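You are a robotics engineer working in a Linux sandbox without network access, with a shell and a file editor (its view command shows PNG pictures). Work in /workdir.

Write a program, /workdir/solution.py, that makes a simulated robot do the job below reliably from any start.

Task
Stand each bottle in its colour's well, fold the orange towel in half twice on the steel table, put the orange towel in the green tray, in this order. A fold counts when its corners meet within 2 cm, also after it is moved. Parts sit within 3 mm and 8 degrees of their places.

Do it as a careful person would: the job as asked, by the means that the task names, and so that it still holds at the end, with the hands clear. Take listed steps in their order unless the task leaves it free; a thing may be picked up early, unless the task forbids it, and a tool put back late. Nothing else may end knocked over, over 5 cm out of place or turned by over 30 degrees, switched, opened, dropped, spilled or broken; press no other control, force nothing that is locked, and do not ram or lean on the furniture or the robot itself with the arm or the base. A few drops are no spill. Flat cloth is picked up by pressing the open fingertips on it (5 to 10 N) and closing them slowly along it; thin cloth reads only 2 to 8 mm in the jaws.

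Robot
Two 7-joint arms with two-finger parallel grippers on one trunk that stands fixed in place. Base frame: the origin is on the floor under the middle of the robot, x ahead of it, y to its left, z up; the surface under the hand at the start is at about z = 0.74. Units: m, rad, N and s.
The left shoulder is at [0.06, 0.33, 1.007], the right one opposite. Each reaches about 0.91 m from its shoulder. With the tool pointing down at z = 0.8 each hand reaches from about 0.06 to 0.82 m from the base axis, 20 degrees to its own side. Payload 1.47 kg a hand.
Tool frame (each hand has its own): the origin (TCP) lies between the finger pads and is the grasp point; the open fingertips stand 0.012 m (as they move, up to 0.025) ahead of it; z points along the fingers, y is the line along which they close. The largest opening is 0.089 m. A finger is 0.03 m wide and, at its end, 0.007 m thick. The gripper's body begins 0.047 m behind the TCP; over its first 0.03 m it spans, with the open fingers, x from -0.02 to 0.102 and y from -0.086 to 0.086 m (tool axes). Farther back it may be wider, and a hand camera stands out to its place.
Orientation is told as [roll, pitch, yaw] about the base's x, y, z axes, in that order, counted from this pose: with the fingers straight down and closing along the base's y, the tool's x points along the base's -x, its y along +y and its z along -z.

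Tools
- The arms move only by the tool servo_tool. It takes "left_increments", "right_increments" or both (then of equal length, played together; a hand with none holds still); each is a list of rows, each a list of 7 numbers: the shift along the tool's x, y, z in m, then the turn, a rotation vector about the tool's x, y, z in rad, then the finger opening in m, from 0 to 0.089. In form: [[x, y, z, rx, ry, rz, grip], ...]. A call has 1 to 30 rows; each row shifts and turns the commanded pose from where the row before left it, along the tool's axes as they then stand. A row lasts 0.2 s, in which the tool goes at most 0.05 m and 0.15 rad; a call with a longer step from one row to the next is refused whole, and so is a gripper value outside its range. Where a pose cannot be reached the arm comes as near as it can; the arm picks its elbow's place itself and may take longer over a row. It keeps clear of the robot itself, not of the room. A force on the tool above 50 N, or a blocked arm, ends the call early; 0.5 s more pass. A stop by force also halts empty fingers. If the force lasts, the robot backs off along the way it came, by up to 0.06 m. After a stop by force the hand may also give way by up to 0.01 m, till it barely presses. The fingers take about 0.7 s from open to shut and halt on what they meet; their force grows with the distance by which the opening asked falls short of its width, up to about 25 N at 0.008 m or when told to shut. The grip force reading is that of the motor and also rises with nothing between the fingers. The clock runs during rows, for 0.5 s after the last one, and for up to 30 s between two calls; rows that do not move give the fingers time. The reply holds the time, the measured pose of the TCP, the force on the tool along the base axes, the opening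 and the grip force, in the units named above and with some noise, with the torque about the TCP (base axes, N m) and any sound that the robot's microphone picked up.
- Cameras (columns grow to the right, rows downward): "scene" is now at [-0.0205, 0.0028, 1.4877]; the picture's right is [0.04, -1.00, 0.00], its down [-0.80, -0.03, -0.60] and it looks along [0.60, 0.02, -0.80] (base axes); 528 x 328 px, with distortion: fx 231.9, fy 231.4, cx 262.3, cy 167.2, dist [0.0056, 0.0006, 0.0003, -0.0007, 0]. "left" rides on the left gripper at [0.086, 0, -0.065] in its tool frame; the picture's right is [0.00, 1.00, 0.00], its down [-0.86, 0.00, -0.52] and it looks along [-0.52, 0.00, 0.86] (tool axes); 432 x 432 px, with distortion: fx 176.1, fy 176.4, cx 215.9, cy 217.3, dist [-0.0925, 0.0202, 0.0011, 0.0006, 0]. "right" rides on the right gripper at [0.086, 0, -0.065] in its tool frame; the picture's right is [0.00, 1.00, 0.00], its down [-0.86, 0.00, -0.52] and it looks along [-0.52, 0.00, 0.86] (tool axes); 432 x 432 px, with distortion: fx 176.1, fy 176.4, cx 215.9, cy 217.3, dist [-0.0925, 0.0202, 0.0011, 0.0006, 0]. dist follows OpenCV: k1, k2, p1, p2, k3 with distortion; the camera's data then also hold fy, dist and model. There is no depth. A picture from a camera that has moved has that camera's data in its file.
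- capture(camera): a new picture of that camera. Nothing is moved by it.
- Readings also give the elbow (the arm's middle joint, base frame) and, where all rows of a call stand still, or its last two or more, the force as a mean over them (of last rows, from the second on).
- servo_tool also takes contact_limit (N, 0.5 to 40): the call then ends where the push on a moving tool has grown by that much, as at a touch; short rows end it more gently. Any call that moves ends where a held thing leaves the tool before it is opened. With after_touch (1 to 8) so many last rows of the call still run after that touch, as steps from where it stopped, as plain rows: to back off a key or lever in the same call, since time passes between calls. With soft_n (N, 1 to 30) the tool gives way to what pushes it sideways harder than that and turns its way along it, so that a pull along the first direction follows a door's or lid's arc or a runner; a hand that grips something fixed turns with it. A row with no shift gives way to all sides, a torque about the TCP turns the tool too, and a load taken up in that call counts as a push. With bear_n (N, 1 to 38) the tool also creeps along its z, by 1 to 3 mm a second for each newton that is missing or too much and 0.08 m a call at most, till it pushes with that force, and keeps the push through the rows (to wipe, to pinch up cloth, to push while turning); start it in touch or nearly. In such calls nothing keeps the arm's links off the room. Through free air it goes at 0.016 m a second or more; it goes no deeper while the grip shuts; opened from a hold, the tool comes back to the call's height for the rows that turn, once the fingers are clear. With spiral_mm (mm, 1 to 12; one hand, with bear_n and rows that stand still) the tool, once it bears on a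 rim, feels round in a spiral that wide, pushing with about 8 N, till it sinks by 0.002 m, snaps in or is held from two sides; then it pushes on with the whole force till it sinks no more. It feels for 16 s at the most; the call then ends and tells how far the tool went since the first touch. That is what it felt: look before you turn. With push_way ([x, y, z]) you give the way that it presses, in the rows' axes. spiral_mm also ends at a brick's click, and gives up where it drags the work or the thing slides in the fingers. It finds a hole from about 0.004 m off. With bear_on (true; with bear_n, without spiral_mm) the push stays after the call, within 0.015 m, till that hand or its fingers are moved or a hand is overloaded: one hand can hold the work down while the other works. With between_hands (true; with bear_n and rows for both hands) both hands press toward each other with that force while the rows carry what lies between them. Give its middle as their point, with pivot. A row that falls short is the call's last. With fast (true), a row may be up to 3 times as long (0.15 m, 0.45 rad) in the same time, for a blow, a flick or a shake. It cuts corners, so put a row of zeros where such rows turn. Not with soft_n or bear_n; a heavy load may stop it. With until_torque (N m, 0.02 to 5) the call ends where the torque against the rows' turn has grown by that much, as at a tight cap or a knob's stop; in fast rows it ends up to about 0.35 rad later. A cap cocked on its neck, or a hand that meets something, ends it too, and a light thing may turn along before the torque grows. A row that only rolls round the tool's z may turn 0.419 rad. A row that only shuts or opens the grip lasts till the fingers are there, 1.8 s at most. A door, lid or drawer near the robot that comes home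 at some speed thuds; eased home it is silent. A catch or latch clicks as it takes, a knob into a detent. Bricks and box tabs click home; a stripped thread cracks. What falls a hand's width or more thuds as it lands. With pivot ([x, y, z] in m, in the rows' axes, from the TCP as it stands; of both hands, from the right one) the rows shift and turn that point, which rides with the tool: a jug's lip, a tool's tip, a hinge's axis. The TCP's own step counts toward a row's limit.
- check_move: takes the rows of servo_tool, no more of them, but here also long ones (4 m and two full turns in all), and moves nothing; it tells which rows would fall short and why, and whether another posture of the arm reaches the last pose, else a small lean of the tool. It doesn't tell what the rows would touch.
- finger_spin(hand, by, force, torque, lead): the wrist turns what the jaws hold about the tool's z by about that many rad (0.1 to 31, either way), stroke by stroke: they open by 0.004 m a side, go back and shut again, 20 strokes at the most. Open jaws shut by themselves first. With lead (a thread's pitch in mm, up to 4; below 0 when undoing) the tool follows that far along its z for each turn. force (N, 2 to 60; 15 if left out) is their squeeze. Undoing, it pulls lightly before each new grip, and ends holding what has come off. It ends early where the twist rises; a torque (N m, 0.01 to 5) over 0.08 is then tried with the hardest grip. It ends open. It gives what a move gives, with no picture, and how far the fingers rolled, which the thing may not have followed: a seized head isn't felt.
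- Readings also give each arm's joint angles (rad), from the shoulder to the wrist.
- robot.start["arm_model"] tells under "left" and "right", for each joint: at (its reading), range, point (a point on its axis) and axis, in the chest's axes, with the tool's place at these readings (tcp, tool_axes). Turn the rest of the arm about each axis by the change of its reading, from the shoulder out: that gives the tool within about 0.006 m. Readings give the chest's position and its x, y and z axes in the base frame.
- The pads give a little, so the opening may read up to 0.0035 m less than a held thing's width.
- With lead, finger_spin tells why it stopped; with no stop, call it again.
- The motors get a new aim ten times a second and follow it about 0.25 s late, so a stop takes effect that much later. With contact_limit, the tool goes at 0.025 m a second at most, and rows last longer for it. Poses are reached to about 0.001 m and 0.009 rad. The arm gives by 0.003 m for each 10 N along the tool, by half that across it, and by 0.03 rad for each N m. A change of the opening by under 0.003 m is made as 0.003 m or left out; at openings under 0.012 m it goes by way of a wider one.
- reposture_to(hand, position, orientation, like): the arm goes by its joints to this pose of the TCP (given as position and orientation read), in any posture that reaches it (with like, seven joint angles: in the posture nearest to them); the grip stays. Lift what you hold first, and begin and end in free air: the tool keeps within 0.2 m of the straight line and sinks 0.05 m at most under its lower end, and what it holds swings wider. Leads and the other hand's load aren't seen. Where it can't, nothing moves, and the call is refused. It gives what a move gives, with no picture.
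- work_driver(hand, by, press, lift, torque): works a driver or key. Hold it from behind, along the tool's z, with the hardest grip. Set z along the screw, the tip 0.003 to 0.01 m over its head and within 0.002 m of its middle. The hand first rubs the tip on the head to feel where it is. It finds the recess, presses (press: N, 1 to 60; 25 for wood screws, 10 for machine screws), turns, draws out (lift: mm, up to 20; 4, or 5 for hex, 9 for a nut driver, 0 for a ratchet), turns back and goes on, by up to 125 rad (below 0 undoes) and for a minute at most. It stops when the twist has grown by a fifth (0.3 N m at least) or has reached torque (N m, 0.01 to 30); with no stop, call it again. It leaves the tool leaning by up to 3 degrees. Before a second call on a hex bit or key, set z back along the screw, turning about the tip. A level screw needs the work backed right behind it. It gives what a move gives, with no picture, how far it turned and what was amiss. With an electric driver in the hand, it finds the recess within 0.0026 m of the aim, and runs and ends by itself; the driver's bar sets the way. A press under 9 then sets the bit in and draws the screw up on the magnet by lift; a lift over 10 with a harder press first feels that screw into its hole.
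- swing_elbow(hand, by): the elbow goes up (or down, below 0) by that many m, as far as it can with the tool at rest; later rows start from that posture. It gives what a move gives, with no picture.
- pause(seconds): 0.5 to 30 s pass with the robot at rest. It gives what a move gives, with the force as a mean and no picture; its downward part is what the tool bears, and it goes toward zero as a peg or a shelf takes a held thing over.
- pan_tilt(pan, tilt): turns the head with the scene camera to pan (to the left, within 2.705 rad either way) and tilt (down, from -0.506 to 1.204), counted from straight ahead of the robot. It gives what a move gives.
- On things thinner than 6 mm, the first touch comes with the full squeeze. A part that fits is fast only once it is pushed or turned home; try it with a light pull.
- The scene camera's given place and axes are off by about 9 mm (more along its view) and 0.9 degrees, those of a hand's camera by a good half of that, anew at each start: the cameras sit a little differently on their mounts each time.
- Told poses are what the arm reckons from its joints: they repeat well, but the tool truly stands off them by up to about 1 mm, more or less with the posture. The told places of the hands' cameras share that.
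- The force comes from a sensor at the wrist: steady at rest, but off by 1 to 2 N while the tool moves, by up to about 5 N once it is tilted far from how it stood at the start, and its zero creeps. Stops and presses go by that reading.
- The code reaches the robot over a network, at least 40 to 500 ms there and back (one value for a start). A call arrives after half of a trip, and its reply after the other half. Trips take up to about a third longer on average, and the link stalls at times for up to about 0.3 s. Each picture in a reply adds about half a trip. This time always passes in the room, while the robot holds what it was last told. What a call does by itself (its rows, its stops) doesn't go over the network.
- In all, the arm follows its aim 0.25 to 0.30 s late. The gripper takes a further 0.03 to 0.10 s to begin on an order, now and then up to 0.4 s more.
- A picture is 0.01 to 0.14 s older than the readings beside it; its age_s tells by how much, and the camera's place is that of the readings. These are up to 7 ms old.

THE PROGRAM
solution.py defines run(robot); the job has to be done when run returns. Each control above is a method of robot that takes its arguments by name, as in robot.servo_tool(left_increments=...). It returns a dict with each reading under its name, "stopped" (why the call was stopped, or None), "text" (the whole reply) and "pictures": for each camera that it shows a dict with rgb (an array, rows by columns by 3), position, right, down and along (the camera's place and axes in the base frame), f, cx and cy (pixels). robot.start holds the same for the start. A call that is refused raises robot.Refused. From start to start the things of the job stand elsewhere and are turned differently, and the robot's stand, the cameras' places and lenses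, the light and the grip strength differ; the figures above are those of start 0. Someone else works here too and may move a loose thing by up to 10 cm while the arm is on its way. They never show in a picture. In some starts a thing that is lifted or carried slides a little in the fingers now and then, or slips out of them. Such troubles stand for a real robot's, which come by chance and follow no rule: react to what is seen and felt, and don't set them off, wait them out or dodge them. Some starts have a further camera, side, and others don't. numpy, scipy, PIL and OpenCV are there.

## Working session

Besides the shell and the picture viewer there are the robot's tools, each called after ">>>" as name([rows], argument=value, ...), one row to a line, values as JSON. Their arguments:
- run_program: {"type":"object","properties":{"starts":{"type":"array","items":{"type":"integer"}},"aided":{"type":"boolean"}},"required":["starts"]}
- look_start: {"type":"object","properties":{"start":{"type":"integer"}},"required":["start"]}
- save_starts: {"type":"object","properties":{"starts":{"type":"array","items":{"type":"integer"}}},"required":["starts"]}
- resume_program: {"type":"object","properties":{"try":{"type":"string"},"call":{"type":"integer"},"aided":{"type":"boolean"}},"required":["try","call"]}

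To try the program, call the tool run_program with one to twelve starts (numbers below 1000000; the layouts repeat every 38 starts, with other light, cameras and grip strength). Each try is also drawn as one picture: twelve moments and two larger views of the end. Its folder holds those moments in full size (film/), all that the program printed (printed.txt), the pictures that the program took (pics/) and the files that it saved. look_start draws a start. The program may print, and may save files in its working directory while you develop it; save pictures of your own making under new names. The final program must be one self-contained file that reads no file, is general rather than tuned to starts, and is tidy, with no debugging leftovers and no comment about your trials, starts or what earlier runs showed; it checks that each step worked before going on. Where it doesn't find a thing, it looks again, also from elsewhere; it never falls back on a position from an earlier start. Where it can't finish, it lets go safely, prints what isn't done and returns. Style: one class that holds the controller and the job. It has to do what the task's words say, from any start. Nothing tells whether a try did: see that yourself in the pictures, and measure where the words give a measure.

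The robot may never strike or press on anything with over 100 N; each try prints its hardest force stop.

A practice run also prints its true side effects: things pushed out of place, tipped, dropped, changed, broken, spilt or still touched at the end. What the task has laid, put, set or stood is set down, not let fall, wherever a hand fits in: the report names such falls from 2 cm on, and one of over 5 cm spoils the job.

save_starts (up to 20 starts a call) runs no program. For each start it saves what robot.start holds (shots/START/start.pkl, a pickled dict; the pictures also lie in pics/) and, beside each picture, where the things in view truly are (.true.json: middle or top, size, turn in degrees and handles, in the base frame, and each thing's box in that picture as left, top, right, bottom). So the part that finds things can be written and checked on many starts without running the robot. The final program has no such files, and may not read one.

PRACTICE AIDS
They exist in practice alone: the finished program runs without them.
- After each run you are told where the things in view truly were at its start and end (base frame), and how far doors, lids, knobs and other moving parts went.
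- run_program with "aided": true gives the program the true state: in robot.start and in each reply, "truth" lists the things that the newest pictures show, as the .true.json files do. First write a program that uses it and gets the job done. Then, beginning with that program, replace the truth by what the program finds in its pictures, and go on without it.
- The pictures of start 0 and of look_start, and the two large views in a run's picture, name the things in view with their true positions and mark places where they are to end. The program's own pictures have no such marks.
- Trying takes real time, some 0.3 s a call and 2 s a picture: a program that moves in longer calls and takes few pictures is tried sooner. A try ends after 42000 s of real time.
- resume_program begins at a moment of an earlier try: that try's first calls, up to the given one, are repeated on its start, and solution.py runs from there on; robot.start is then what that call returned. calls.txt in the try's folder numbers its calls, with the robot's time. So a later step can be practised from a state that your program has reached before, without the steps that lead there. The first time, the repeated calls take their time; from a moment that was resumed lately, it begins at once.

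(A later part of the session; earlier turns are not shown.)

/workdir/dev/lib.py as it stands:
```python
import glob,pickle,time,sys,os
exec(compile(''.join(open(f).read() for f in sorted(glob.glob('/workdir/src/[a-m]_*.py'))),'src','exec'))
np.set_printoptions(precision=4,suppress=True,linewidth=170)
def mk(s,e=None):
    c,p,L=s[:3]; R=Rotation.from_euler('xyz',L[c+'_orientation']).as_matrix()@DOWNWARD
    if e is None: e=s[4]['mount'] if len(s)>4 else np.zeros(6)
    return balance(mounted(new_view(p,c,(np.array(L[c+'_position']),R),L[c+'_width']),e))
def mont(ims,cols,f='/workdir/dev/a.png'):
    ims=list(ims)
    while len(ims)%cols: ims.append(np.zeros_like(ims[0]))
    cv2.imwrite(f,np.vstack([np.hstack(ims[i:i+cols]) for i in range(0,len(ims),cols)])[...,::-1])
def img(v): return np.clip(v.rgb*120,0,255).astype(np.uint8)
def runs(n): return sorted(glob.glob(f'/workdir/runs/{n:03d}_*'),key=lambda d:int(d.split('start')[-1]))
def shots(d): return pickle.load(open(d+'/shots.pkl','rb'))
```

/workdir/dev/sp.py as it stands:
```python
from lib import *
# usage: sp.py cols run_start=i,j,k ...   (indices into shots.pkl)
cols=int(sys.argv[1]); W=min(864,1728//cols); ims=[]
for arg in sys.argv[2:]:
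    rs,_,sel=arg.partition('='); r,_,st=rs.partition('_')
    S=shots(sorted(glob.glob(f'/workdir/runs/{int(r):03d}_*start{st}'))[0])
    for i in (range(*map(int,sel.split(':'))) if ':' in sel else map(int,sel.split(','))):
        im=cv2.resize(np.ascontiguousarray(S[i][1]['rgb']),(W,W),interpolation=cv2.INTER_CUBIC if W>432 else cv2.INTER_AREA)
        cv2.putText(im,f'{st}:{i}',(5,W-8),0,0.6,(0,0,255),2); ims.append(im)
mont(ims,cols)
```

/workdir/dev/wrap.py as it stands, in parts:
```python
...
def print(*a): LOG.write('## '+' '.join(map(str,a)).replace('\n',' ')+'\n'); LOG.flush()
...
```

```bash
cd /workdir && for s in 801 804 806 810 811 819 823 824 827 830 831; do echo == $s; grep -E "^## (RES|peek|flip|towel|fold|tray [TF])|T towel" runs/020_start$s/log.txt | grep -A1 -B1 -E "RES cycle0|flip" | cut -c1-170 ; grep -E "^## RES" runs/020_start$s/log.txt | tail -n +2 | cut -c1-120; done
```

```text
== 801
   T towel [[0.468,-0.054,0.882],[0.468,-0.066,0.892],[0.474,0.111,0.743],[0.474,0.105,0.741]] dmax 231
## flip end [0.4185 0.1356 0.74  ] None
   T towel [[0.467,0.134,0.746],[0.473,0.137,0.741],[0.474,0.115,0.743],[0.474,0.109,0.741]] dmax 28
--
   T towel [[0.48,0.15,0.741],[0.48,0.147,0.741],[0.48,0.025,0.746],[0.472,-0.015,0.762]] dmax 166
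## RES cycle0 kind 0 pic 93 dmax 166 along [165.0, 162.0, 40.0] z [-21.0, -21.0, -16.0]
   T towel [[0.477,0.176,0.741],[0.48,0.17,0.741],[0.478,0.047,0.742],[0.476,0.006,0.76]] dmax 171
## RES stroke kind 0 pic 94 dmax 171 along [170.0, 164.0, 41.0] z [-19.0, -19.0, -18.0]
## RES cycle1 kind 1 pic 98 dmax 153 along [153.0, 134.0, 38.0] z [-16.0, -16.0, -16.0]
## RES stroke kind 1 pic 99 dmax 159 along [159.0, 140.0, 28.0] z [-12.0, -12.0, -12.0]
## RES cycle2 kind 2 pic 103 dmax 131 along [130.0, 121.0, 36.0] z [-14.0, -14.0, -14.0]
## RES stroke kind 2 pic 104 dmax 137 along [137.0, 123.0, 35.0] z [-14.0, -14.0, -14.0]
## RES tray kind 3 pic 110 dmax 289 along [187.0, 165.0, 7.0] z [-39.0, -39.0, -38.0]
== 804
   T towel [[0.572,0.027,0.882],[0.571,0.014,0.892],[0.574,0.195,0.743],[0.574,0.188,0.741]] dmax 234
## flip end [0.5204 0.2175 0.74  ] [0.5157 0.1933 0.74  ]
   T towel [[0.565,0.187,0.747],[0.572,0.191,0.745],[0.575,0.197,0.743],[0.574,0.191,0.741]] dmax 14
--
   T towel [[0.583,0.202,0.767],[0.588,0.206,0.761],[0.586,0.215,0.743],[0.595,0.21,0.741]] dmax 29
## RES cycle0 kind 0 pic 98 dmax 29 along [-8.0, -4.0, 5.0] z [26.0, 20.0, 2.0]
   T towel [[0.582,0.234,0.766],[0.586,0.237,0.762],[0.582,0.248,0.741],[0.592,0.243,0.741]] dmax 28
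## RES stroke kind 0 pic 99 dmax 28 along [-9.0, -6.0, 5.0] z [25.0, 21.0, 0.0]
## RES cycle1 kind 1 pic 103 dmax 162 along [153.0, 153.0, 152.0] z [4.0, -4.0, -8.0]
## RES stroke kind 1 pic 104 dmax 157 along [157.0, 157.0, 128.0] z [6.0, -1.0, -3.0]
## RES cycle2 kind 2 pic 108 dmax 162 along [147.0, 148.0, 141.0] z [-5.0, -5.0, -5.0]
## RES stroke kind 2 pic 109 dmax 163 along [159.0, 160.0, 140.0] z [-5.0, -5.0, -5.0]
## RES tray kind 3 pic 118 dmax 168 along [152.0, 149.0, 147.0] z [-5.0, -8.0, -8.0]
== 806
   T towel [[0.469,-0.063,0.882],[0.468,-0.076,0.891],[0.472,0.104,0.743],[0.472,0.097,0.741]] dmax 233
## flip end [0.4167 0.1254 0.74  ] [0.4118 0.1027 0.74  ]
   T towel [[0.459,0.097,0.746],[0.465,0.101,0.745],[0.473,0.107,0.743],[0.473,0.101,0.741]] dmax 17
--
   T towel [[0.477,0.11,0.755],[0.482,0.108,0.752],[0.486,0.121,0.742],[0.488,0.117,0.741]] dmax 19
## RES cycle0 kind 0 pic 98 dmax 19 along [-7.0, -9.0, 4.0] z [14.0, 11.0, 1.0]
   T towel [[0.477,0.112,0.747],[0.482,0.109,0.747],[0.489,0.12,0.742],[0.49,0.116,0.741]] dmax 15
## RES stroke kind 0 pic 99 dmax 15 along [-4.0, -7.0, 4.0] z [6.0, 6.0, 1.0]
## RES cycle1 kind 1 pic 103 dmax 20 along [-1.0, -4.0, 5.0] z [17.0, 12.0, 0.0]
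## RES stroke kind 1 pic 104 dmax 17 along [-1.0, -4.0, 5.0] z [14.0, 12.0, 0.0]
## RES cycle2 kind 2 pic 108 dmax 16 along [-1.0, -3.0, 7.0] z [12.0, 10.0, 0.0]
## RES stroke kind 2 pic 109 dmax 15 along [1.0, -4.0, 7.0] z [13.0, 7.0, 0.0]
## RES tray kind 3 pic 117 dmax 23 along [-6.0, -8.0, 9.0] z [18.0, 12.0, 4.0]
== 810
   T towel [[0.571,-0.102,0.89],[0.569,-0.107,0.9],[0.57,0.064,0.743],[0.568,0.059,0.741]] dmax 232
## flip end [0.5203 0.091  0.74  ] None
   T towel [[0.574,0.091,0.743],[0.577,0.094,0.741],[0.57,0.065,0.742],[0.567,0.06,0.741]] dmax 35
--
   T towel [[0.593,0.093,0.743],[0.592,0.096,0.741],[0.58,0.057,0.741],[0.566,-0.071,0.747]] dmax 169
## RES cycle0 kind 0 pic 92 dmax 169 along [164.0, 167.0, 128.0] z [-4.0, -6.0, -6.0]
## RES stroke kind 0 pic 93 dmax 169 along [164.0, 167.0, 128.0] z [-4.0, -6.0, -6.0]
## RES stroke kind 0 pic 93 dmax 169 along [164.0, 167.0, 128.0] z [-4.0, -6.0, -6.0]
## RES cycle1 kind 1 pic 97 dmax 168 along [164.0, 166.0, 136.0] z [-2.0, -2.0, -2.0]
## RES stroke kind 1 pic 98 dmax 168 along [166.0, 167.0, 136.0] z [-2.0, -2.0, -2.0]
## RES cycle2 kind 2 pic 102 dmax 176 along [175.0, 175.0, 139.0] z [-3.0, -3.0, -3.0]
## RES stroke kind 2 pic 103 dmax 183 along [183.0, 178.0, 139.0] z [-3.0, -3.0, -3.0]
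## RES tray kind 3 pic 109 dmax 434 along [209.0, 60.0, -86.0] z [-5.0, -5.0, -9.0]
== 811
   T towel [[0.466,-0.051,0.881],[0.467,-0.064,0.892],[0.471,0.115,0.743],[0.471,0.109,0.741]] dmax 232
## flip end [0.4175 0.1388 0.74  ] [0.4122 0.1146 0.74  ]
   T towel [[0.462,0.108,0.747],[0.468,0.111,0.745],[0.471,0.117,0.743],[0.471,0.112,0.741]] dmax 13
--
   T towel [[0.481,0.127,0.761],[0.485,0.127,0.757],[0.483,0.137,0.741],[0.492,0.132,0.741]] dmax 23
## RES cycle0 kind 0 pic 93 dmax 23 along [-5.0, -5.0, 5.0] z [20.0, 16.0, 0.0]
   T towel [[0.479,0.153,0.76],[0.482,0.154,0.755],[0.48,0.164,0.741],[0.49,0.158,0.741]] dmax 22
## RES stroke kind 0 pic 94 dmax 22 along [-5.0, -4.0, 6.0] z [19.0, 14.0, 0.0]
## RES cycle1 kind 1 pic 98 dmax 37 along [-17.0, -10.0, 1.0] z [33.0, 17.0, 6.0]
## RES stroke kind 1 pic 99 dmax 25 along [-6.0, -7.0, 2.0] z [23.0, 11.0, 1.0]
## RES tray kind 3 pic 115 dmax 25 along [5.0, 7.0, -4.0] z [23.0, 11.0, 1.0]
== 819
   T towel [[0.467,0.1,0.883],[0.467,0.088,0.896],[0.473,0.267,0.742],[0.471,0.261,0.741]] dmax 236
## flip end [0.4185 0.2889 0.74  ] [0.4128 0.2652 0.74  ]
   T towel [[0.459,0.257,0.746],[0.466,0.261,0.744],[0.473,0.268,0.743],[0.471,0.262,0.741]] dmax 18
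--
   T towel [[0.478,0.26,0.758],[0.483,0.263,0.754],[0.487,0.276,0.742],[0.487,0.272,0.741]] dmax 24
## RES cycle0 kind 2 pic 83 dmax 24 along [-12.0, -9.0, 4.0] z [17.0, 13.0, 1.0]
   T towel [[0.474,0.27,0.749],[0.481,0.269,0.748],[0.487,0.28,0.743],[0.487,0.276,0.741]] dmax 17
## RES stroke kind 2 pic 84 dmax 17 along [-6.0, -7.0, 4.0] z [8.0, 7.0, 2.0]
## RES cycle1 kind 3 pic 88 dmax 22 along [-10.0, -9.0, -1.0] z [15.0, 13.0, 2.0]
## RES stroke kind 3 pic 89 dmax 22 along [-5.0, -10.0, 0.0] z [15.0, 10.0, 2.0]
## RES cycle2 kind 0 pic 93 dmax 32 along [-6.0, -3.0, 5.0] z [26.0, 15.0, 1.0]
## RES stroke kind 0 pic 94 dmax 34 along [-5.0, -3.0, 4.0] z [28.0, 11.0, 1.0]
## RES tray kind 1 pic 103 dmax 79 along [47.0, 40.0, 43.0] z [38.0, 15.0, 0.0]
== 823
   T towel [[0.469,0.045,0.882],[0.468,0.032,0.892],[0.473,0.215,0.743],[0.473,0.208,0.741]] dmax 236
## flip end [0.4212 0.2348 0.74  ] [0.414  0.2142 0.74  ]
   T towel [[0.463,0.209,0.746],[0.468,0.212,0.744],[0.473,0.218,0.743],[0.474,0.212,0.741]] dmax 13
--
   T towel [[0.478,0.221,0.747],[0.483,0.221,0.745],[0.489,0.23,0.742],[0.49,0.226,0.741]] dmax 15
## RES cycle0 kind 0 pic 92 dmax 15 along [-5.0, -5.0, 4.0] z [6.0, 4.0, 1.0]
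   T towel [[0.478,0.119,0.846],[0.484,0.138,0.847],[0.476,0.165,0.817],[0.472,0.168,0.812]] dmax 59
## RES cycle1 kind 1 pic 96 dmax 21 along [-6.0, -8.0, 3.0] z [21.0, 16.0, 5.0]
## RES stroke kind 1 pic 97 dmax 21 along [-6.0, -8.0, 3.0] z [21.0, 16.0, 5.0]
## RES cycle2 kind 2 pic 101 dmax 26 along [-6.0, -3.0, 11.0] z [20.0, 14.0, 0.0]
## RES stroke kind 2 pic 102 dmax 25 along [-1.0, -4.0, 9.0] z [20.0, 13.0, 0.0]
## RES tray kind 3 pic 113 dmax 27 along [-3.0, -1.0, 14.0] z [21.0, 13.0, 0.0]
== 824
   T towel [[0.514,0.107,0.883],[0.515,0.097,0.891],[0.52,0.272,0.743],[0.52,0.266,0.741]] dmax 229
## flip end [0.4643 0.2998 0.74  ] None
   T towel [[0.511,0.302,0.745],[0.519,0.306,0.741],[0.52,0.281,0.742],[0.521,0.275,0.741]] dmax 31
--
   T towel [[0.533,0.3,0.747],[0.539,0.299,0.741],[0.513,0.278,0.742],[0.515,0.274,0.741]] dmax 34
## RES cycle0 kind 0 pic 89 dmax 34 along [26.0, 25.0, 4.0] z [6.0, 0.0, 1.0]
   T towel [[0.532,0.32,0.742],[0.539,0.313,0.741],[0.513,0.292,0.742],[0.515,0.289,0.741]] dmax 35
## RES stroke kind 0 pic 90 dmax 35 along [31.0, 24.0, 3.0] z [1.0, 0.0, 1.0]
## RES cycle1 kind 1 pic 94 dmax 203 along [202.0, 196.0, 172.0] z [-1.0, -1.0, 5.0]
## RES stroke kind 1 pic 95 dmax 212 along [212.0, 196.0, 172.0] z [-1.0, -1.0, 3.0]
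## RES cycle2 kind 2 pic 99 dmax 200 along [200.0, 193.0, 164.0] z [-1.0, -1.0, 0.0]
## RES stroke kind 2 pic 100 dmax 211 along [211.0, 194.0, 164.0] z [-1.0, 0.0, 0.0]
## RES tray kind 3 pic 114 dmax 211 along [-6.0, 7.0, -30.0] z [-1.0, 0.0, 0.0]
== 827
   T towel [[0.571,0.034,0.884],[0.568,0.024,0.895],[0.572,0.205,0.743],[0.572,0.198,0.741]] dmax 236
## flip end [0.5173 0.2244 0.74  ] [0.5123 0.2022 0.74  ]
   T towel [[0.565,0.193,0.746],[0.569,0.196,0.744],[0.572,0.205,0.743],[0.572,0.199,0.741]] dmax 14
--
   T towel [[0.586,0.198,0.756],[0.588,0.198,0.751],[0.587,0.205,0.742],[0.588,0.203,0.741]] dmax 15
## RES cycle0 kind 3 pic 105 dmax 15 along [-5.0, -5.0, 2.0] z [15.0, 10.0, 1.0]
   T towel [[0.577,0.083,0.846],[0.584,0.106,0.847],[0.578,0.123,0.822],[0.576,0.125,0.819]] dmax 49
## RES cycle1 kind 0 pic 109 dmax 7 along [-1.0, -2.0, 3.0] z [5.0, 3.0, 1.0]
## RES cycle2 kind 4 pic 113 dmax 109 along [-108.0, -93.0, -92.0] z [-14.0, -9.0, 3.0]
## RES stroke kind 4 pic 114 dmax 106 along [-106.0, -92.0, -89.0] z [-12.0, -11.0, -4.0]
## RES tray kind 2 pic 125 dmax 191 along [-18.0, -191.0, -87.0] z [0.0, 1.0, 4.0]
== 830
   T towel [[0.572,0.028,0.882],[0.57,0.016,0.893],[0.574,0.2,0.743],[0.573,0.196,0.741]] dmax 237
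## flip end [0.5174 0.2171 0.74  ] [0.5145 0.1999 0.74  ]
   T towel [[0.567,0.193,0.746],[0.572,0.196,0.744],[0.574,0.202,0.743],[0.573,0.197,0.741]] dmax 11
--
   T towel [[0.58,0.214,0.758],[0.586,0.214,0.755],[0.586,0.225,0.742],[0.584,0.223,0.741]] dmax 20
## RES cycle0 kind 0 pic 89 dmax 20 along [-9.0, -9.0, 2.0] z [17.0, 14.0, 1.0]
   T towel [[0.578,0.244,0.755],[0.584,0.243,0.752],[0.584,0.254,0.742],[0.581,0.251,0.741]] dmax 17
## RES stroke kind 0 pic 90 dmax 17 along [-7.0, -8.0, 3.0] z [14.0, 11.0, 1.0]
## RES cycle1 kind 1 pic 94 dmax 20 along [-8.0, -7.0, 1.0] z [19.0, 12.0, 2.0]
## RES stroke kind 1 pic 95 dmax 18 along [-8.0, -7.0, 1.0] z [16.0, 10.0, 1.0]
## RES cycle2 kind 2 pic 99 dmax 18 along [-10.0, -10.0, 3.0] z [10.0, 8.0, 0.0]
## RES stroke kind 2 pic 100 dmax 15 along [-7.0, -9.0, 4.0] z [6.0, 3.0, 1.0]
## RES tray kind 3 pic 109 dmax 23 along [-1.0, -1.0, 12.0] z [13.0, 10.0, 0.0]
== 831
   T towel [[0.517,-0.072,0.883],[0.516,-0.084,0.893],[0.521,0.091,0.743],[0.52,0.085,0.741]] dmax 230
## flip end [0.4649 0.1174 0.74  ] None
   T towel [[0.517,0.116,0.744],[0.521,0.12,0.741],[0.522,0.097,0.742],[0.521,0.091,0.741]] dmax 28
--
   T towel [[0.543,0.113,0.745],[0.546,0.107,0.743],[0.537,0.084,0.741],[0.495,-0.07,0.742]] dmax 189
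## RES cycle0 kind 2 pic 98 dmax 189 along [183.0, 177.0, 154.0] z [3.0, 1.0, -1.0]
   T towel [[0.531,0.133,0.745],[0.541,0.117,0.741],[0.533,0.093,0.741],[0.5,-0.064,0.742]] dmax 199
## RES stroke kind 2 pic 99 dmax 199 along [197.0, 181.0, 157.0] z [3.0, -1.0, -1.0]
## RES cycle1 kind 3 pic 103 dmax 172 along [170.0, 169.0, 163.0] z [27.0, 0.0, -1.0]
## RES stroke kind 3 pic 104 dmax 173 along [171.0, 171.0, 165.0] z [28.0, 0.0, -1.0]
## RES cycle2 kind 0 pic 108 dmax 187 along [185.0, 165.0, 34.0] z [-1.0, -1.0, 15.0]
## RES stroke kind 0 pic 109 dmax 191 along [191.0, 177.0, 43.0] z [-1.0, -1.0, 12.0]
```

```bash
cd /workdir && for s in 760 774; do echo == $s; grep -E "^## (RES|peek|flip|towel|fold|tray |packet)|T towel|pic.*(lift|fold|towel|tray)" runs/019_start$s/log.txt | cut -c1-170 | tail -42; done
```

```text
== 760
   T towel [[0.318,-0.161,0.741],[0.598,-0.164,0.741],[0.609,0.258,0.741],[0.329,0.261,0.741]] dmax 510
## towel [0.4688 0.0551 0.74  ] [0.2793 0.4176] 0.9939687255150238
   T towel [[0.465,-0.234,0.741],[0.472,-0.227,0.741],[0.469,0.195,0.743],[0.468,0.189,0.741]] dmax 429
## towel [ 0.4077 -0.013   0.74  ] [0.1382 0.4214] 0.9905966206233029
240 pic94 left look<lifts_whole
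   T towel [[0.463,-0.15,0.807],[0.463,-0.162,0.816],[0.472,0.176,0.743],[0.471,0.169,0.741]] dmax 345
## peek 0.0
242 pic95 left look<second_fold
   T towel [[0.467,0.008,0.881],[0.466,-0.005,0.89],[0.472,0.176,0.743],[0.471,0.169,0.741]] dmax 233
## flip end [0.4167 0.1977 0.74  ] [0.4131 0.1745 0.74  ]
   T towel [[0.46,0.168,0.746],[0.467,0.172,0.744],[0.472,0.177,0.743],[0.471,0.171,0.741]] dmax 15
## towel [0.4083 0.074  0.74  ] [0.1425 0.2119] 0.982277026291679
## fold True
## packet edge [0.4107 0.1753 0.74  ]
258 pic98 right look<lifts_whole
   T towel [[0.459,0.064,0.849],[0.468,0.09,0.848],[0.465,0.106,0.821],[0.457,0.111,0.813]] dmax 59
## peek 0.0
261 pic99 right look<carry_to_tray
   T towel [[0.453,-0.444,0.999],[0.468,-0.451,1.0],[0.486,-0.451,0.98],[0.496,-0.444,0.964]] dmax 55
## tray [ 0.5866 -0.3736  0.74  ] (array([ 0.5985, -0.3733,  0.74  ]), array([0.2551, 0.2198]), np.True_)
   T towel [[0.691,-0.426,0.751],[0.691,-0.43,0.749],[0.696,-0.436,0.746],[0.692,-0.438,0.745]] dmax 13
## tray True
== 774
   T towel [[0.408,-0.256,0.741],[0.675,-0.249,0.775],[0.672,0.17,0.772],[0.404,0.166,0.741]] dmax 502
   T towel [[0.341,-0.256,0.741],[0.621,-0.25,0.741],[0.623,0.165,0.741],[0.343,0.167,0.741]] dmax 506
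## towel [ 0.4871 -0.0372  0.74  ] [0.2789 0.413 ] 0.9951875145834023
   T towel [[0.468,-0.257,0.741],[0.472,-0.252,0.742],[0.47,0.171,0.743],[0.47,0.164,0.741]] dmax 428
## towel [ 0.4109 -0.0362  0.74  ] [0.1387 0.4188] 0.9951831770996195
286 pic110 left look<lifts_whole
   T towel [[0.466,-0.172,0.808],[0.466,-0.183,0.818],[0.472,0.156,0.743],[0.473,0.149,0.741]] dmax 347
## peek 0.0
288 pic111 left look<second_fold
   T towel [[0.474,-0.016,0.882],[0.472,-0.028,0.893],[0.472,0.156,0.743],[0.473,0.149,0.741]] dmax 237
## flip end [0.4203 0.1732 0.74  ] [0.4132 0.154  0.74  ]
   T towel [[0.462,0.147,0.746],[0.466,0.151,0.744],[0.473,0.158,0.743],[0.473,0.152,0.741]] dmax 15
## towel [0.4101 0.0559 0.74  ] [0.144  0.2106] 0.9838310979118915
## fold True
## packet edge [0.4135 0.1565 0.74  ]
302 pic114 right look<lifts_whole
   T towel [[0.459,0.054,0.85],[0.464,0.06,0.851],[0.469,0.079,0.825],[0.466,0.081,0.82]] dmax 40
## peek 0.0
305 pic115 right look<carry_to_tray
   T towel [[0.466,-0.435,0.998],[0.471,-0.447,0.997],[0.485,-0.458,0.976],[0.49,-0.455,0.967]] dmax 44
## tray [ 0.6071 -0.4427  0.74  ] (array([ 0.6214, -0.4504,  0.74  ]), array([0.249 , 0.2204]), np.True_)
   T towel [[0.609,-0.513,0.752],[0.67,-0.54,0.755],[0.677,-0.55,0.746],[0.674,-0.548,0.745]] dmax 77
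## tray True
```

```bash
cd /workdir/dev && python3 - <<'E'
from lib import *
for st in (760,774):
    S=shots(f'/workdir/runs/019_start{st}'); print(len(S))
E
python3 sp.py 3 19_774=112,113,114,116 20_804=98 20_811=98
```

```text
101
117
```

View /workdir/dev/a.png

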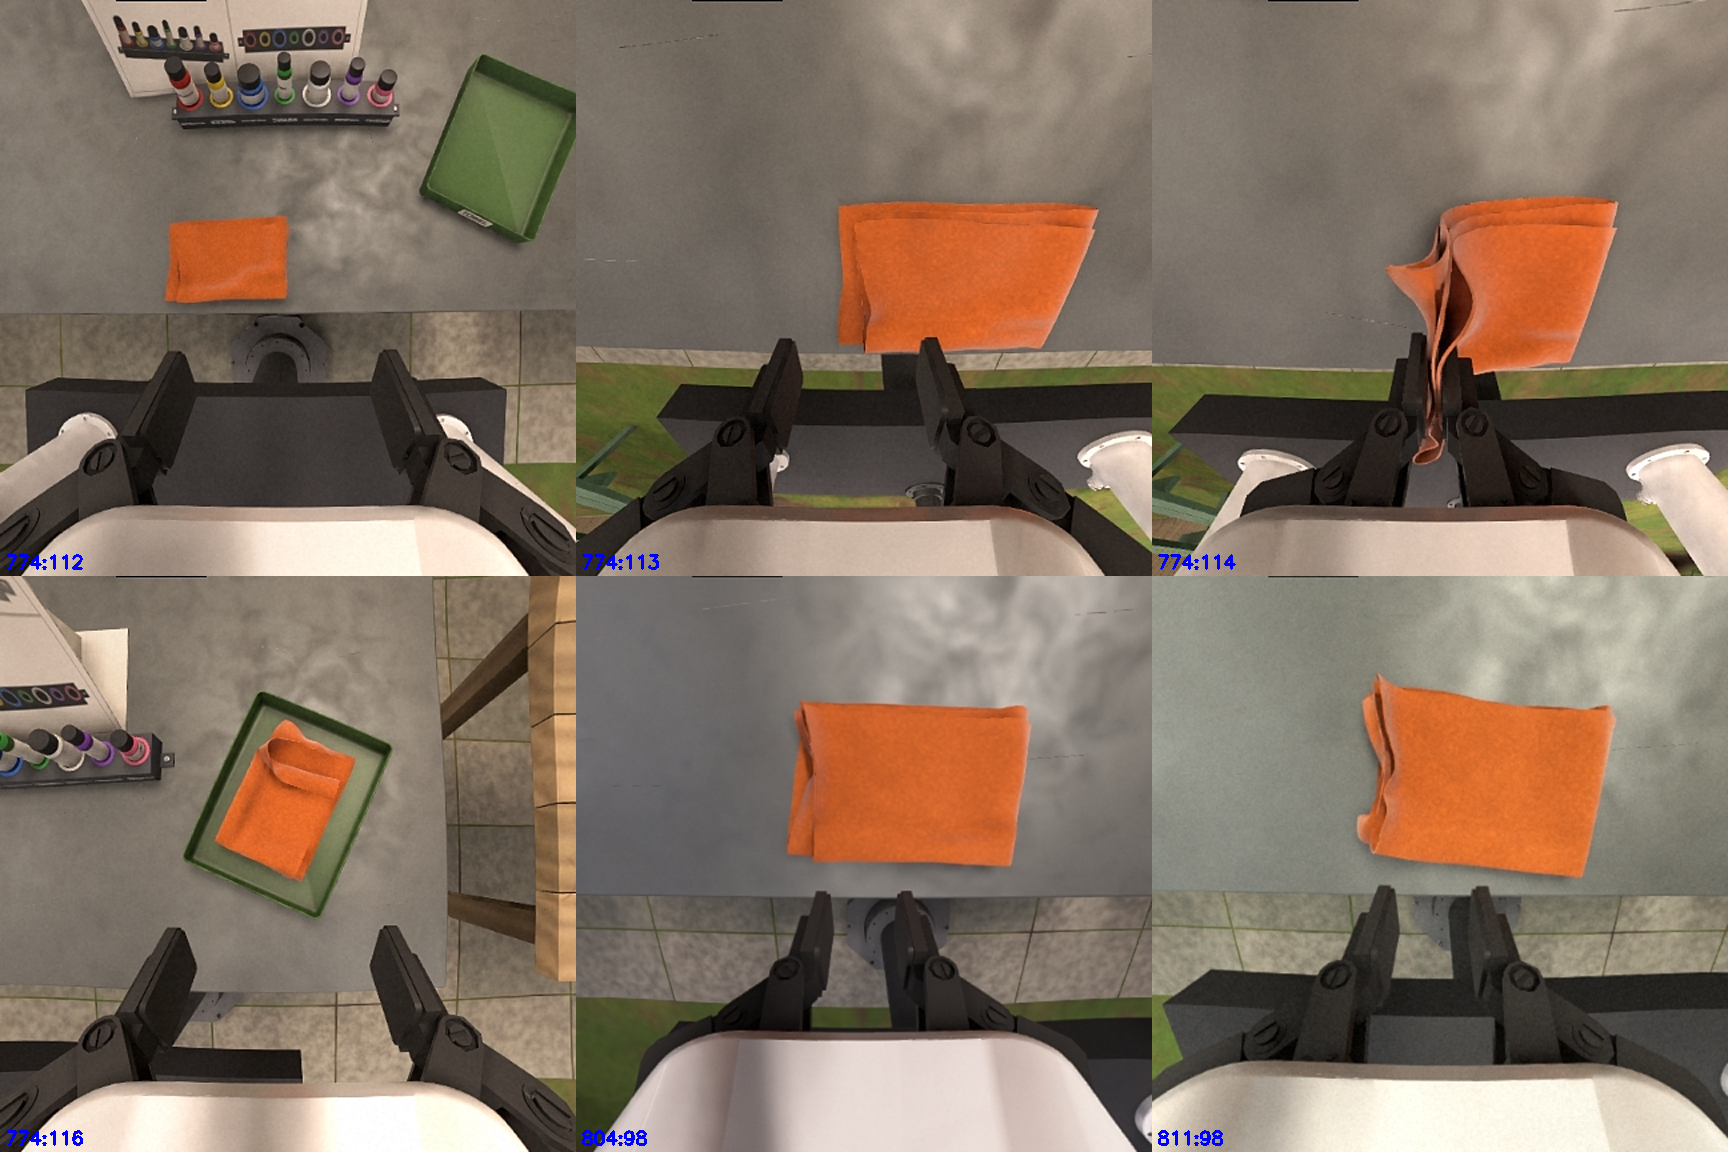

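```bash
cd /workdir && ls runs | sed 's/_start.*//' | uniq -c | tr '\n' ' '; echo; cat dev/cloth2.py dev/cloth3.py dev/cloth4.py dev/exp.py | cut -c1-260
```

```text
      1 002       1 004       1 005       3 006       6 007       1 008      12 010      12 011      12 012      12 013      12 014      12 015      12 016      12 017      12 018       2 019      12 020 
def frame(C):
    c=C.mean(0); idx={}
    for i,p in enumerate(C): idx[('F' if p[0]>c[0] else 'N')+('L' if p[1]>c[1] else 'R')]=i
    K={k:C[i].copy() for k,i in idx.items()}
    u=K['FL']+K['FR']-K['NL']-K['NR']; u[2]=0; u/=np.linalg.norm(u); v=np.cross([0,0,1],u)
    return K,idx,u,v,np.arctan2(u[1],u[0])
def at(p,z): return np.array([p[0],p[1],z])
def tipz(w): return .74+np.interp(w,[0,.02,.04,.06,.089],[.025,.0245,.023,.020,.012])
def tipoff(p,R,z):
    """TCP place so that the fingertips are over p"""
    return at(p-R[:,2]*.024,z+.015*abs(R[2,0]))
RS=[0]
def pinch(b,T,w,F=7,step=.007,level=False):
    b.path('above',{h:[(tipoff(p,R,.84),R,w),(tipoff(p,R,tipz(w)+.02),R,w),(tipoff(p,R,tipz(w)+.012),R,w),(tipoff(p,R,tipz(w)+.005),R,w)] for h,(p,R) in T.items()})
    M0={h:np.array(b.last[h+'_moment']) for h in T}
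    b.fingers(list(T),w,n=2,bear_n=F)
    if level:
        for it in range(2):
            rows={}
            for h in T:
                R=b.pose(h)[1]; m=R.T@(np.array(b.last[h+'_moment'])-M0[h]); print('level',m)
                rows[h+'_increments']=[[0,0,0,float(np.clip(m[0]*.04,-.02,.02)),0,0,w]]+[[0]*6+[w]]*2
            b.last=b.r.servo_tool(**rows,bear_n=F); b.rep('lev',T)
    last=.02 if RS[0]==1 else .013
    ws=list(np.linspace(w,last,int(np.ceil((w-last)/step))+1)[1:])+[0]
    b.last=b.r.servo_tool(**{h+'_increments':[[0]*6+[float(x)] for x in ws] for h in T},bear_n=F)
    for h in T: b.grip[h]=0
    b.rep('shut',T)
    weak=[h for h in T if b.last[h+'_gripper_force']<12]
    if RS[0]==2 and weak:
        b.last=b.r.servo_tool(**{h+'_increments':[[0]*6+[.009],[0]*7] for h in weak})
        b.rep('shut',T)
def rolled(R,d,r):
    return Rot.from_rotvec(np.cross([0,0,1],d)*r).as_matrix()@R
def hangfold(b,T,w,L,d,shift,F=7,zend=.774,cams=(),high=.02,tag='',drag=.02,tail=0.,roll=0.):
    pinch(b,T,w,F); b.snap(*cams); b.towel('pinched'+tag)
    H=.747+L
    P={h:b.pose(h)[0] for h in T}
    n=H-zend
    S={h:P[h]+shift-d*(n+drag+tail) for h in T}
    b.path('lift',{h:[(at(P[h],H+high),R,None)] for h,(p,R) in T.items()},v=.025); b.snap(*cams); b.towel('hang'+tag)
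    b.path('over',{h:[(at(S[h]-d*.015,H+high),R,None)] for h,(p,R) in T.items()},v=.025,still=2)
    Q={h:rolled(R,d,roll) for h,(p,R) in T.items()}
    b.path('lay',{h:[(at(S[h]-d*.015,H+.003),R,None),(at(S[h]+d*(drag+.02),H-.02),R,None),(at(P[h]+shift-d*tail,zend),Q[h],None),(at(P[h]+shift,zend),Q[h],None)] for h,(p,R) in T.items()},v=.02)
    if tail: b.towel('laid'+tag)
    b.fingers(list(T),.025)
    b.path('up',{h:[(at(P[h]+shift+d*.015,zend+.01),Q[h],None),(at(P[h]+shift+d*.015,.88),R,None)] for h,(p,R) in T.items()})
    return b.towel('free'+tag)
T0=time.time()
def wall(tag): print('WALL',tag,round(time.time()-T0))
def variant(robot):
    d=robot.start
    return KEYS[tuple(round(float(x),4) for x in [*d['pictures']['left']['position'],d['pictures']['scene']['f'],d['pictures']['left']['age_s']])]
def back(pic,px,z):
    K=np.array([[pic['f'],0,pic['cx']],[0,pic.get('fy',pic['f']),pic['cy']],[0,0,1.]])
    n=cv2.undistortPoints(np.asarray(px,float).reshape(-1,1,2),K,np.array(pic['dist'],float)).reshape(-1,2)
    D=n[:,:1]*np.array(pic['right'])+n[:,1:]*np.array(pic['down'])+np.array(pic['along']); o=np.array(pic['position'])
    return o+D*((z-o[2])/np.minimum(D[:,2:],-1e-6))
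def orange(pic):
    im=cv2.GaussianBlur(pic['rgb'].astype(np.float32),(0,0),.8)+4; R,G,Bl=im.transpose(2,0,1)
    m=((R>1.22*G)&(R>1.35*Bl)&(G>Bl*.98)&(R>70)).astype(np.uint8)
    n,lab,st,_=cv2.connectedComponentsWithStats(m)
    return lab==1+np.argmax(st[1:,4])
def spine(pic,E,d):
    P=back(pic,np.argwhere(orange(pic))[:,::-1],.752)-E; l=np.cross([0,0,1],d)
    s,t=P@d,P@l
    end=np.percentile(s[abs(t)<.018],99.7); k=(s>end-.05)&(s<end-.025)
    return end,np.percentile(t[k],.5),np.percentile(t[k],99.5)
def regrasp(b,h,S,d,R,w,F,depth,roll):
    """S: the spine's end; the outer fingertip starts 4 mm beyond it and the jaws shut `depth` inside it"""
    Q=rolled(R,d,roll); c,s=np.cos(roll),np.sin(roll)
    def tcp(x,w,up):
        ah=tipz(w)-.74
        return at(S+d*(x-w/2*c+ah*s),.74+up+ah*c+(w/2+.007)*s)
    up=.004 if not F else .001
    b.path('above',{h:[(tcp(.004,w,.06),Q,w),(tcp(.004,w,.02),Q,w),(tcp(.004,w,.01),Q,w),(tcp(.004,w,up+(.004 if not roll and F else 0)),Q,w)]})
    k={'bear_n':F} if F and not roll else {}
    if k: b.fingers([h],w,n=2,**k)
    ws=np.linspace(w,.013,int((w-.013)/.0035)+1); xs=.004-(.004+depth)*(w-ws)/(w-.005)
    P=np.array([tcp(x,g,up) for x,g in zip(xs,ws)]); D=np.diff(P,axis=0)
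    if k: D[:,2]=0
    rows=[[*map(float,Q.T@x),0,0,0,float(g)] for x,g in zip(D,ws[1:])]+[[0]*7]
    b.last=b.r.servo_tool(**{h+'_increments':rows},**k); b.grip[h]=0; b.rep('shut',[h])
    return Q
def tcp(tip,R): return np.array(tip,float)-R[:,2]*.024
def letgo(b,h,d,R,Q,opening=.028):
    b.fingers([h],opening); p=b.pose(h)[0]
    b.path('up',{h:[(p-Q[:,2]*.035,Q,None),(at(p-Q[:,2]*.035,.90),R,None)]},v=.025)
def lay(b,h,E,d,L,R,roll,z0):
    """tips end at E; L hangs below the tips"""
    Q=rolled(R,d,roll); S=E-d*(L+.005); zt=z0+.014+.012*roll
    b.move(h,tcp(at(S-d*.015,z0+L+.045),R),R,v=.03,w=.12,still=2); b.towel('hang')
    b.path('lay',{h:[(tcp(at(S-d*.015,z0+L+.005),R),R,None),(tcp(at(S+d*.04,z0+L-.02),R),R,None),(tcp(at(E,zt),Q),Q,None)]},v=.02)
    letgo(b,h,d,R,Q)
UP=np.array([0,0,1.])
def edgepinch(b,h,e,d,R,D,dz,F,level,gap=.013):
    I=at(e-d*D,.74); w=D+gap
    def pose(w,dz,up=0.,ah=None):
        r=np.arcsin(min(.4,dz/(w+.007))); Q=rolled(R,d,r); n=d*np.cos(r)-UP*np.sin(r)
        return I+UP*(dz+up)+n*w/2-Q[:,2]*(tipz(w)-.74 if ah is None else ah),Q
    b.path('above',{h:[(*pose(w,dz,u),w) for u in (.06,.02,.01,.003)]})
    M0,F0=np.array(b.last[h+'_moment']),np.array(b.last[h+'_ft_force'])
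    def share():
        f=np.array(b.last[h+'_ft_force'])-F0; m=np.array(b.last[h+'_moment'])-M0-np.cross(b.pose(h)[1][:,2]*.02,f)
        s=-(m@np.cross(UP,d))/(w/2+.0035)/max(f[2],1); print('share %.2f f %.1f dz %.1f z %.1f'%(s,f[2],dz*1000,(b.pose(h)[0][2]-pose(w,dz)[0][2])*1000)); return s
    def row(A,Bq,g): return [*map(float,A[1].T@(Bq[0]-A[0])),*map(float,Rot.from_matrix(A[1].T@Bq[1]).as_rotvec()),float(g)]
    b.fingers([h],w,n=2,bear_n=F,bear_on=True); s=share()
    for it in range(level):
        if abs(s)<.3: break
        z=dz-.0015*np.clip(s,-1,1)
        b.last=b.r.servo_tool(**{h+'_increments':[row(pose(w,dz),pose(w,z,(dz-z)/2),w)]+[[0]*6+[w]]*3},bear_n=F,bear_on=True); dz=z; s=share()
    ws=np.linspace(w,.014,int((w-.014)/.0035)+1); P=[pose(g,dz,ah=(tipz(g)+tipz(w))/2-.74) for g in ws]
    rows=[row(A,Bq,g) for A,Bq,g in zip(P,P[1:],ws[1:])]+[[0]*7]
    b.last=b.r.servo_tool(**{h+'_increments':rows},bear_n=F); b.grip[h]=0; b.rep('shut',[h])
def epose(I,d,R,w,r,ah=None):
    """inner fingertip's pad edge at I"""
    Q=rolled(R,d,r); n=d*np.cos(r)-UP*np.sin(r)
    return I+n*w/2-Q[:,2]*(tipz(w)-.74 if ah is None else ah),Q
def row(A,Bq,g): return [*map(float,A[1].T@(Bq[0]-A[0])),*map(float,Rot.from_matrix(A[1].T@Bq[1]).as_rotvec()),float(g)]
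def edgepinch2(b,h,e,d,R,D,F,goal,rmax,gap=.013,dz=.0055):
    I=at(e-d*D,.74); w=D+gap
    def pose(w,dz,up=0.,ah=None): return epose(I+UP*(dz+up),d,R,w,np.arcsin(min(rmax,dz/(w+.007))),ah)
    b.path('above',{h:[(*pose(w,dz,u),w) for u in (.06,.02,.01,.003)]},still=2)
    M0,F0=np.array(b.last[h+'_moment']),np.array(b.last[h+'_ft_force'])
    def share():
        f=np.array(b.last[h+'_ft_force'])-F0; m=np.array(b.last[h+'_moment'])-M0-np.cross(b.pose(h)[1][:,2]*.02,f)
        s=-(m@np.cross(UP,d))/(w/2+.0035)/max(f[2],1); print('share %.2f f %.1f dz %.1f z %.1f'%(s,f[2],dz*1000,(b.pose(h)[0][2]-pose(w,dz)[0][2])*1000)); return s
    b.fingers([h],w,n=2,bear_n=F,bear_on=True); s=share()-goal
    for it in range(4):
        if abs(s)<.25: break
        z=dz-.0015*np.clip(s,-1,1)
        b.last=b.r.servo_tool(**{h+'_increments':[row(pose(w,dz),pose(w,z,(dz-z)/2),w)]+[[0]*6+[w]]*3},bear_n=F,bear_on=True); dz=z; s=share()-goal
    ws=np.linspace(w,.014,int((w-.014)/.0035)+1); P=[pose(g,dz,ah=(tipz(g)+tipz(w))/2-.74) for g in ws]
    rows=[row(A,Bq,g) for A,Bq,g in zip(P,P[1:],ws[1:])]+[[0]*7]
    b.last=b.r.servo_tool(**{h+'_increments':rows},bear_n=F); b.grip[h]=0; b.rep('shut',[h])
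def release(b,h,I,d,R,kind):
    """I: floor point where the inner finger ends"""
    r,z=[(0,.011),(0,.011),(-.35,.014),(-.35,.014),(.3,.03),(0,.011)][kind]
    P=lambda I,w,r: epose(I,d,R,w,r)
    J=I+UP*z
    b.path('down',{h:[(*P(J,.008,r),None)]},v=.015)
    if kind==5: J=J-d*.015; b.path('back',{h:[(*P(J,.008,r),None)]},v=.01)
    if kind==2:
        b.fingers([h],.035); p,Q=b.pose(h)
        b.path('up',{h:[(p-Q[:,2]*.045,Q,None),(at(p-Q[:,2]*.045,.88),R,None)]},v=.02); return
    W=.035 if kind==3 else .06
    b.path('open',{h:[(*P(J,w,r),w) for w in np.linspace(.016,W,7)]},still=2)
    if kind==1:
        b.fingers([h],W,bear_n=4)
        Q=b.pose(h)[1]; b.last=b.r.servo_tool(**{h+'_increments':[[*map(float,Q.T@(-d*.005)),0,0,0,W]]*5},bear_n=4); b.rep('drag',[h])
    if kind==3: b.path('turn',{h:[(*P(J+d*.01+UP*.005,W,0),W)]},v=.01,w=.07)
    if kind==4: b.path('back',{h:[(*P(J-d*.015-UP*.015,W,0),W)]},v=.01,w=.07)
    p,Q=b.pose(h); b.path('up',{h:[(p+UP*.04,Q,None),(at(p,.88),R,None)]},v=.02)
def lay2(b,h,I,d,L,R,kind):
    S=I-d*(L+.005)
    b.move(h,tcp(S-d*.015+UP*(L+.045),R),R,v=.03,w=.12,still=2); b.towel('hang')
    b.path('lay',{h:[(tcp(S-d*.015+UP*(L+.005),R),R,None),(tcp(S+d*.04+UP*(L-.02),R),R,None),(tcp(I-d*.02+UP*.045,R),R,None)]},v=.02)
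    release(b,h,I,d,R,kind)
def run(robot):
    b=B(robot); var=variant(robot); rng=np.random.default_rng(var+190); J=lambda: np.r_[rng.uniform(-.002,.002,2),0]
    roll=.45; kind=var%6
    C=b.towel(); c=C.mean(0); K,idx,u,v,a=frame(C)
    tray=[t for t in robot.start['truth'] if t['name']=='tray'][0]
    b.repost('right',[.45,-.3,1.0],tool(0)); b.repost('left',[.45,.25,1.0],tool(0))
    T={'left':((K['NL']+K['FL'])/2-v*.02+J(),tool(a-np.pi/2)),'right':((K['NR']+K['FR'])/2+v*.02+J(),tool(a+np.pi/2))}
    C=hangfold(b,T,.047,.14,-u,-u*.12,tag='1'); wall('fold1')
    Rc,Lc=C[:2].mean(0),C[2:].mean(0); v=(Lc-Rc)*[1,1,0]; v/=np.linalg.norm(v); u=np.cross(v,[0,0,1]); a=np.arctan2(u[1],u[0]); R=tool(a)
    q=.058; p=Rc-u*q+J(); h='left'
    b.move('right',[.42,-.45,.98],tool(0)); b.move(h,at(p,.88),R)
    if var%2==0: pinch(b,{h:(p+v*.022,R)},.05,10); A=.043
    else: edgepinch(b,h,p,-v,R,.047,.003,10,3,gap=.009); A=.043
    C=b.towel('pinched2')
    e=C[2:].mean(0)-u*q; mid=e-v*.21
    b.path('flip',{h:[(tcp(at(mid-v*.03,.74+.19-A),R),R,None),(tcp(at(mid+v*.03,.74+.19-A),R),R,None)]},v=.02); C=b.towel('top2')
    E=C[2:].mean(0)-u*q-v*A; Q=rolled(R,v,roll)
    b.move(h,tcp(at(E,.756+.012*roll),Q),Q,v=.02)
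    letgo(b,h,v,R,Q); b.snap(h); C=b.towel('free2'); wall('fold2')
    b.move(h,[.42,.42,.98],tool(0)); h='right'; d=v
    for n in (4,5,6,3):
        D=[.047,.058][var//6]; F=rng.choice([6,8,10]); goal=rng.choice([0,-.4]); rmax=rng.choice([.2,.35]); q4=rng.choice([.058,.07]); L=.20-D
        p=C.mean(0)-u*q4+J(); p=p+d*((C@d).max()-(C@d).mean())*.5; b.move(h,at(p-d*.02,.88),R)
        edgepinch2(b,h,p,d,R,D,float(F),goal,rmax); b.towel('pinched%d'%n); I=at(p-d*D,.74)
        b.move(h,tcp(I-d*.03+UP*.08,R),R,v=.02); b.snap(h); C=b.towel('peek%d'%n); ok=C[:,2].min()>.765
        print('CYCLE',n,'kind',kind,'D',D,'F',F,'goal',goal,'rmax',rmax,'q',q4,'w',b.last[h+'_width'],'ok',ok,C[:,2])
        if not ok:
            release(b,h,I,d,R,kind); b.snap(h); C=b.towel('free%d'%n)
            if np.ptp(C@v)>.05: break
            continue
        b.move(h,tcp(at(p-d*.16,.74+L+(.07 if n==3 else .045)),R),R,v=.025)
        if n==3:
            ty=np.radians(tray['yaw']+90); tu=np.array([np.cos(ty),np.sin(ty),0]); tu*=-np.sign(tu[0]); tc=np.array(tray['top'])
            R2=tool(np.arctan2(tu[1],tu[0])-np.pi/2); I=tc+tu*(.095-D)
            b.move(h,tcp(at(I-tu*(L+.02),.74+L+.07),R2),R2,v=.03,w=.12)
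            lay2(b,h,I,tu,L,R2,kind)
            b.move(h,at(tc+tu*.05,.90),tool(0,.54),.089); b.snap(h); b.towel('free3'); break
        lay2(b,h,I,d,L,R,kind); b.snap(h); C=b.towel('free%d'%n)
        if np.ptp(C@v)>.06: break
    wall('end'); b.save()
```

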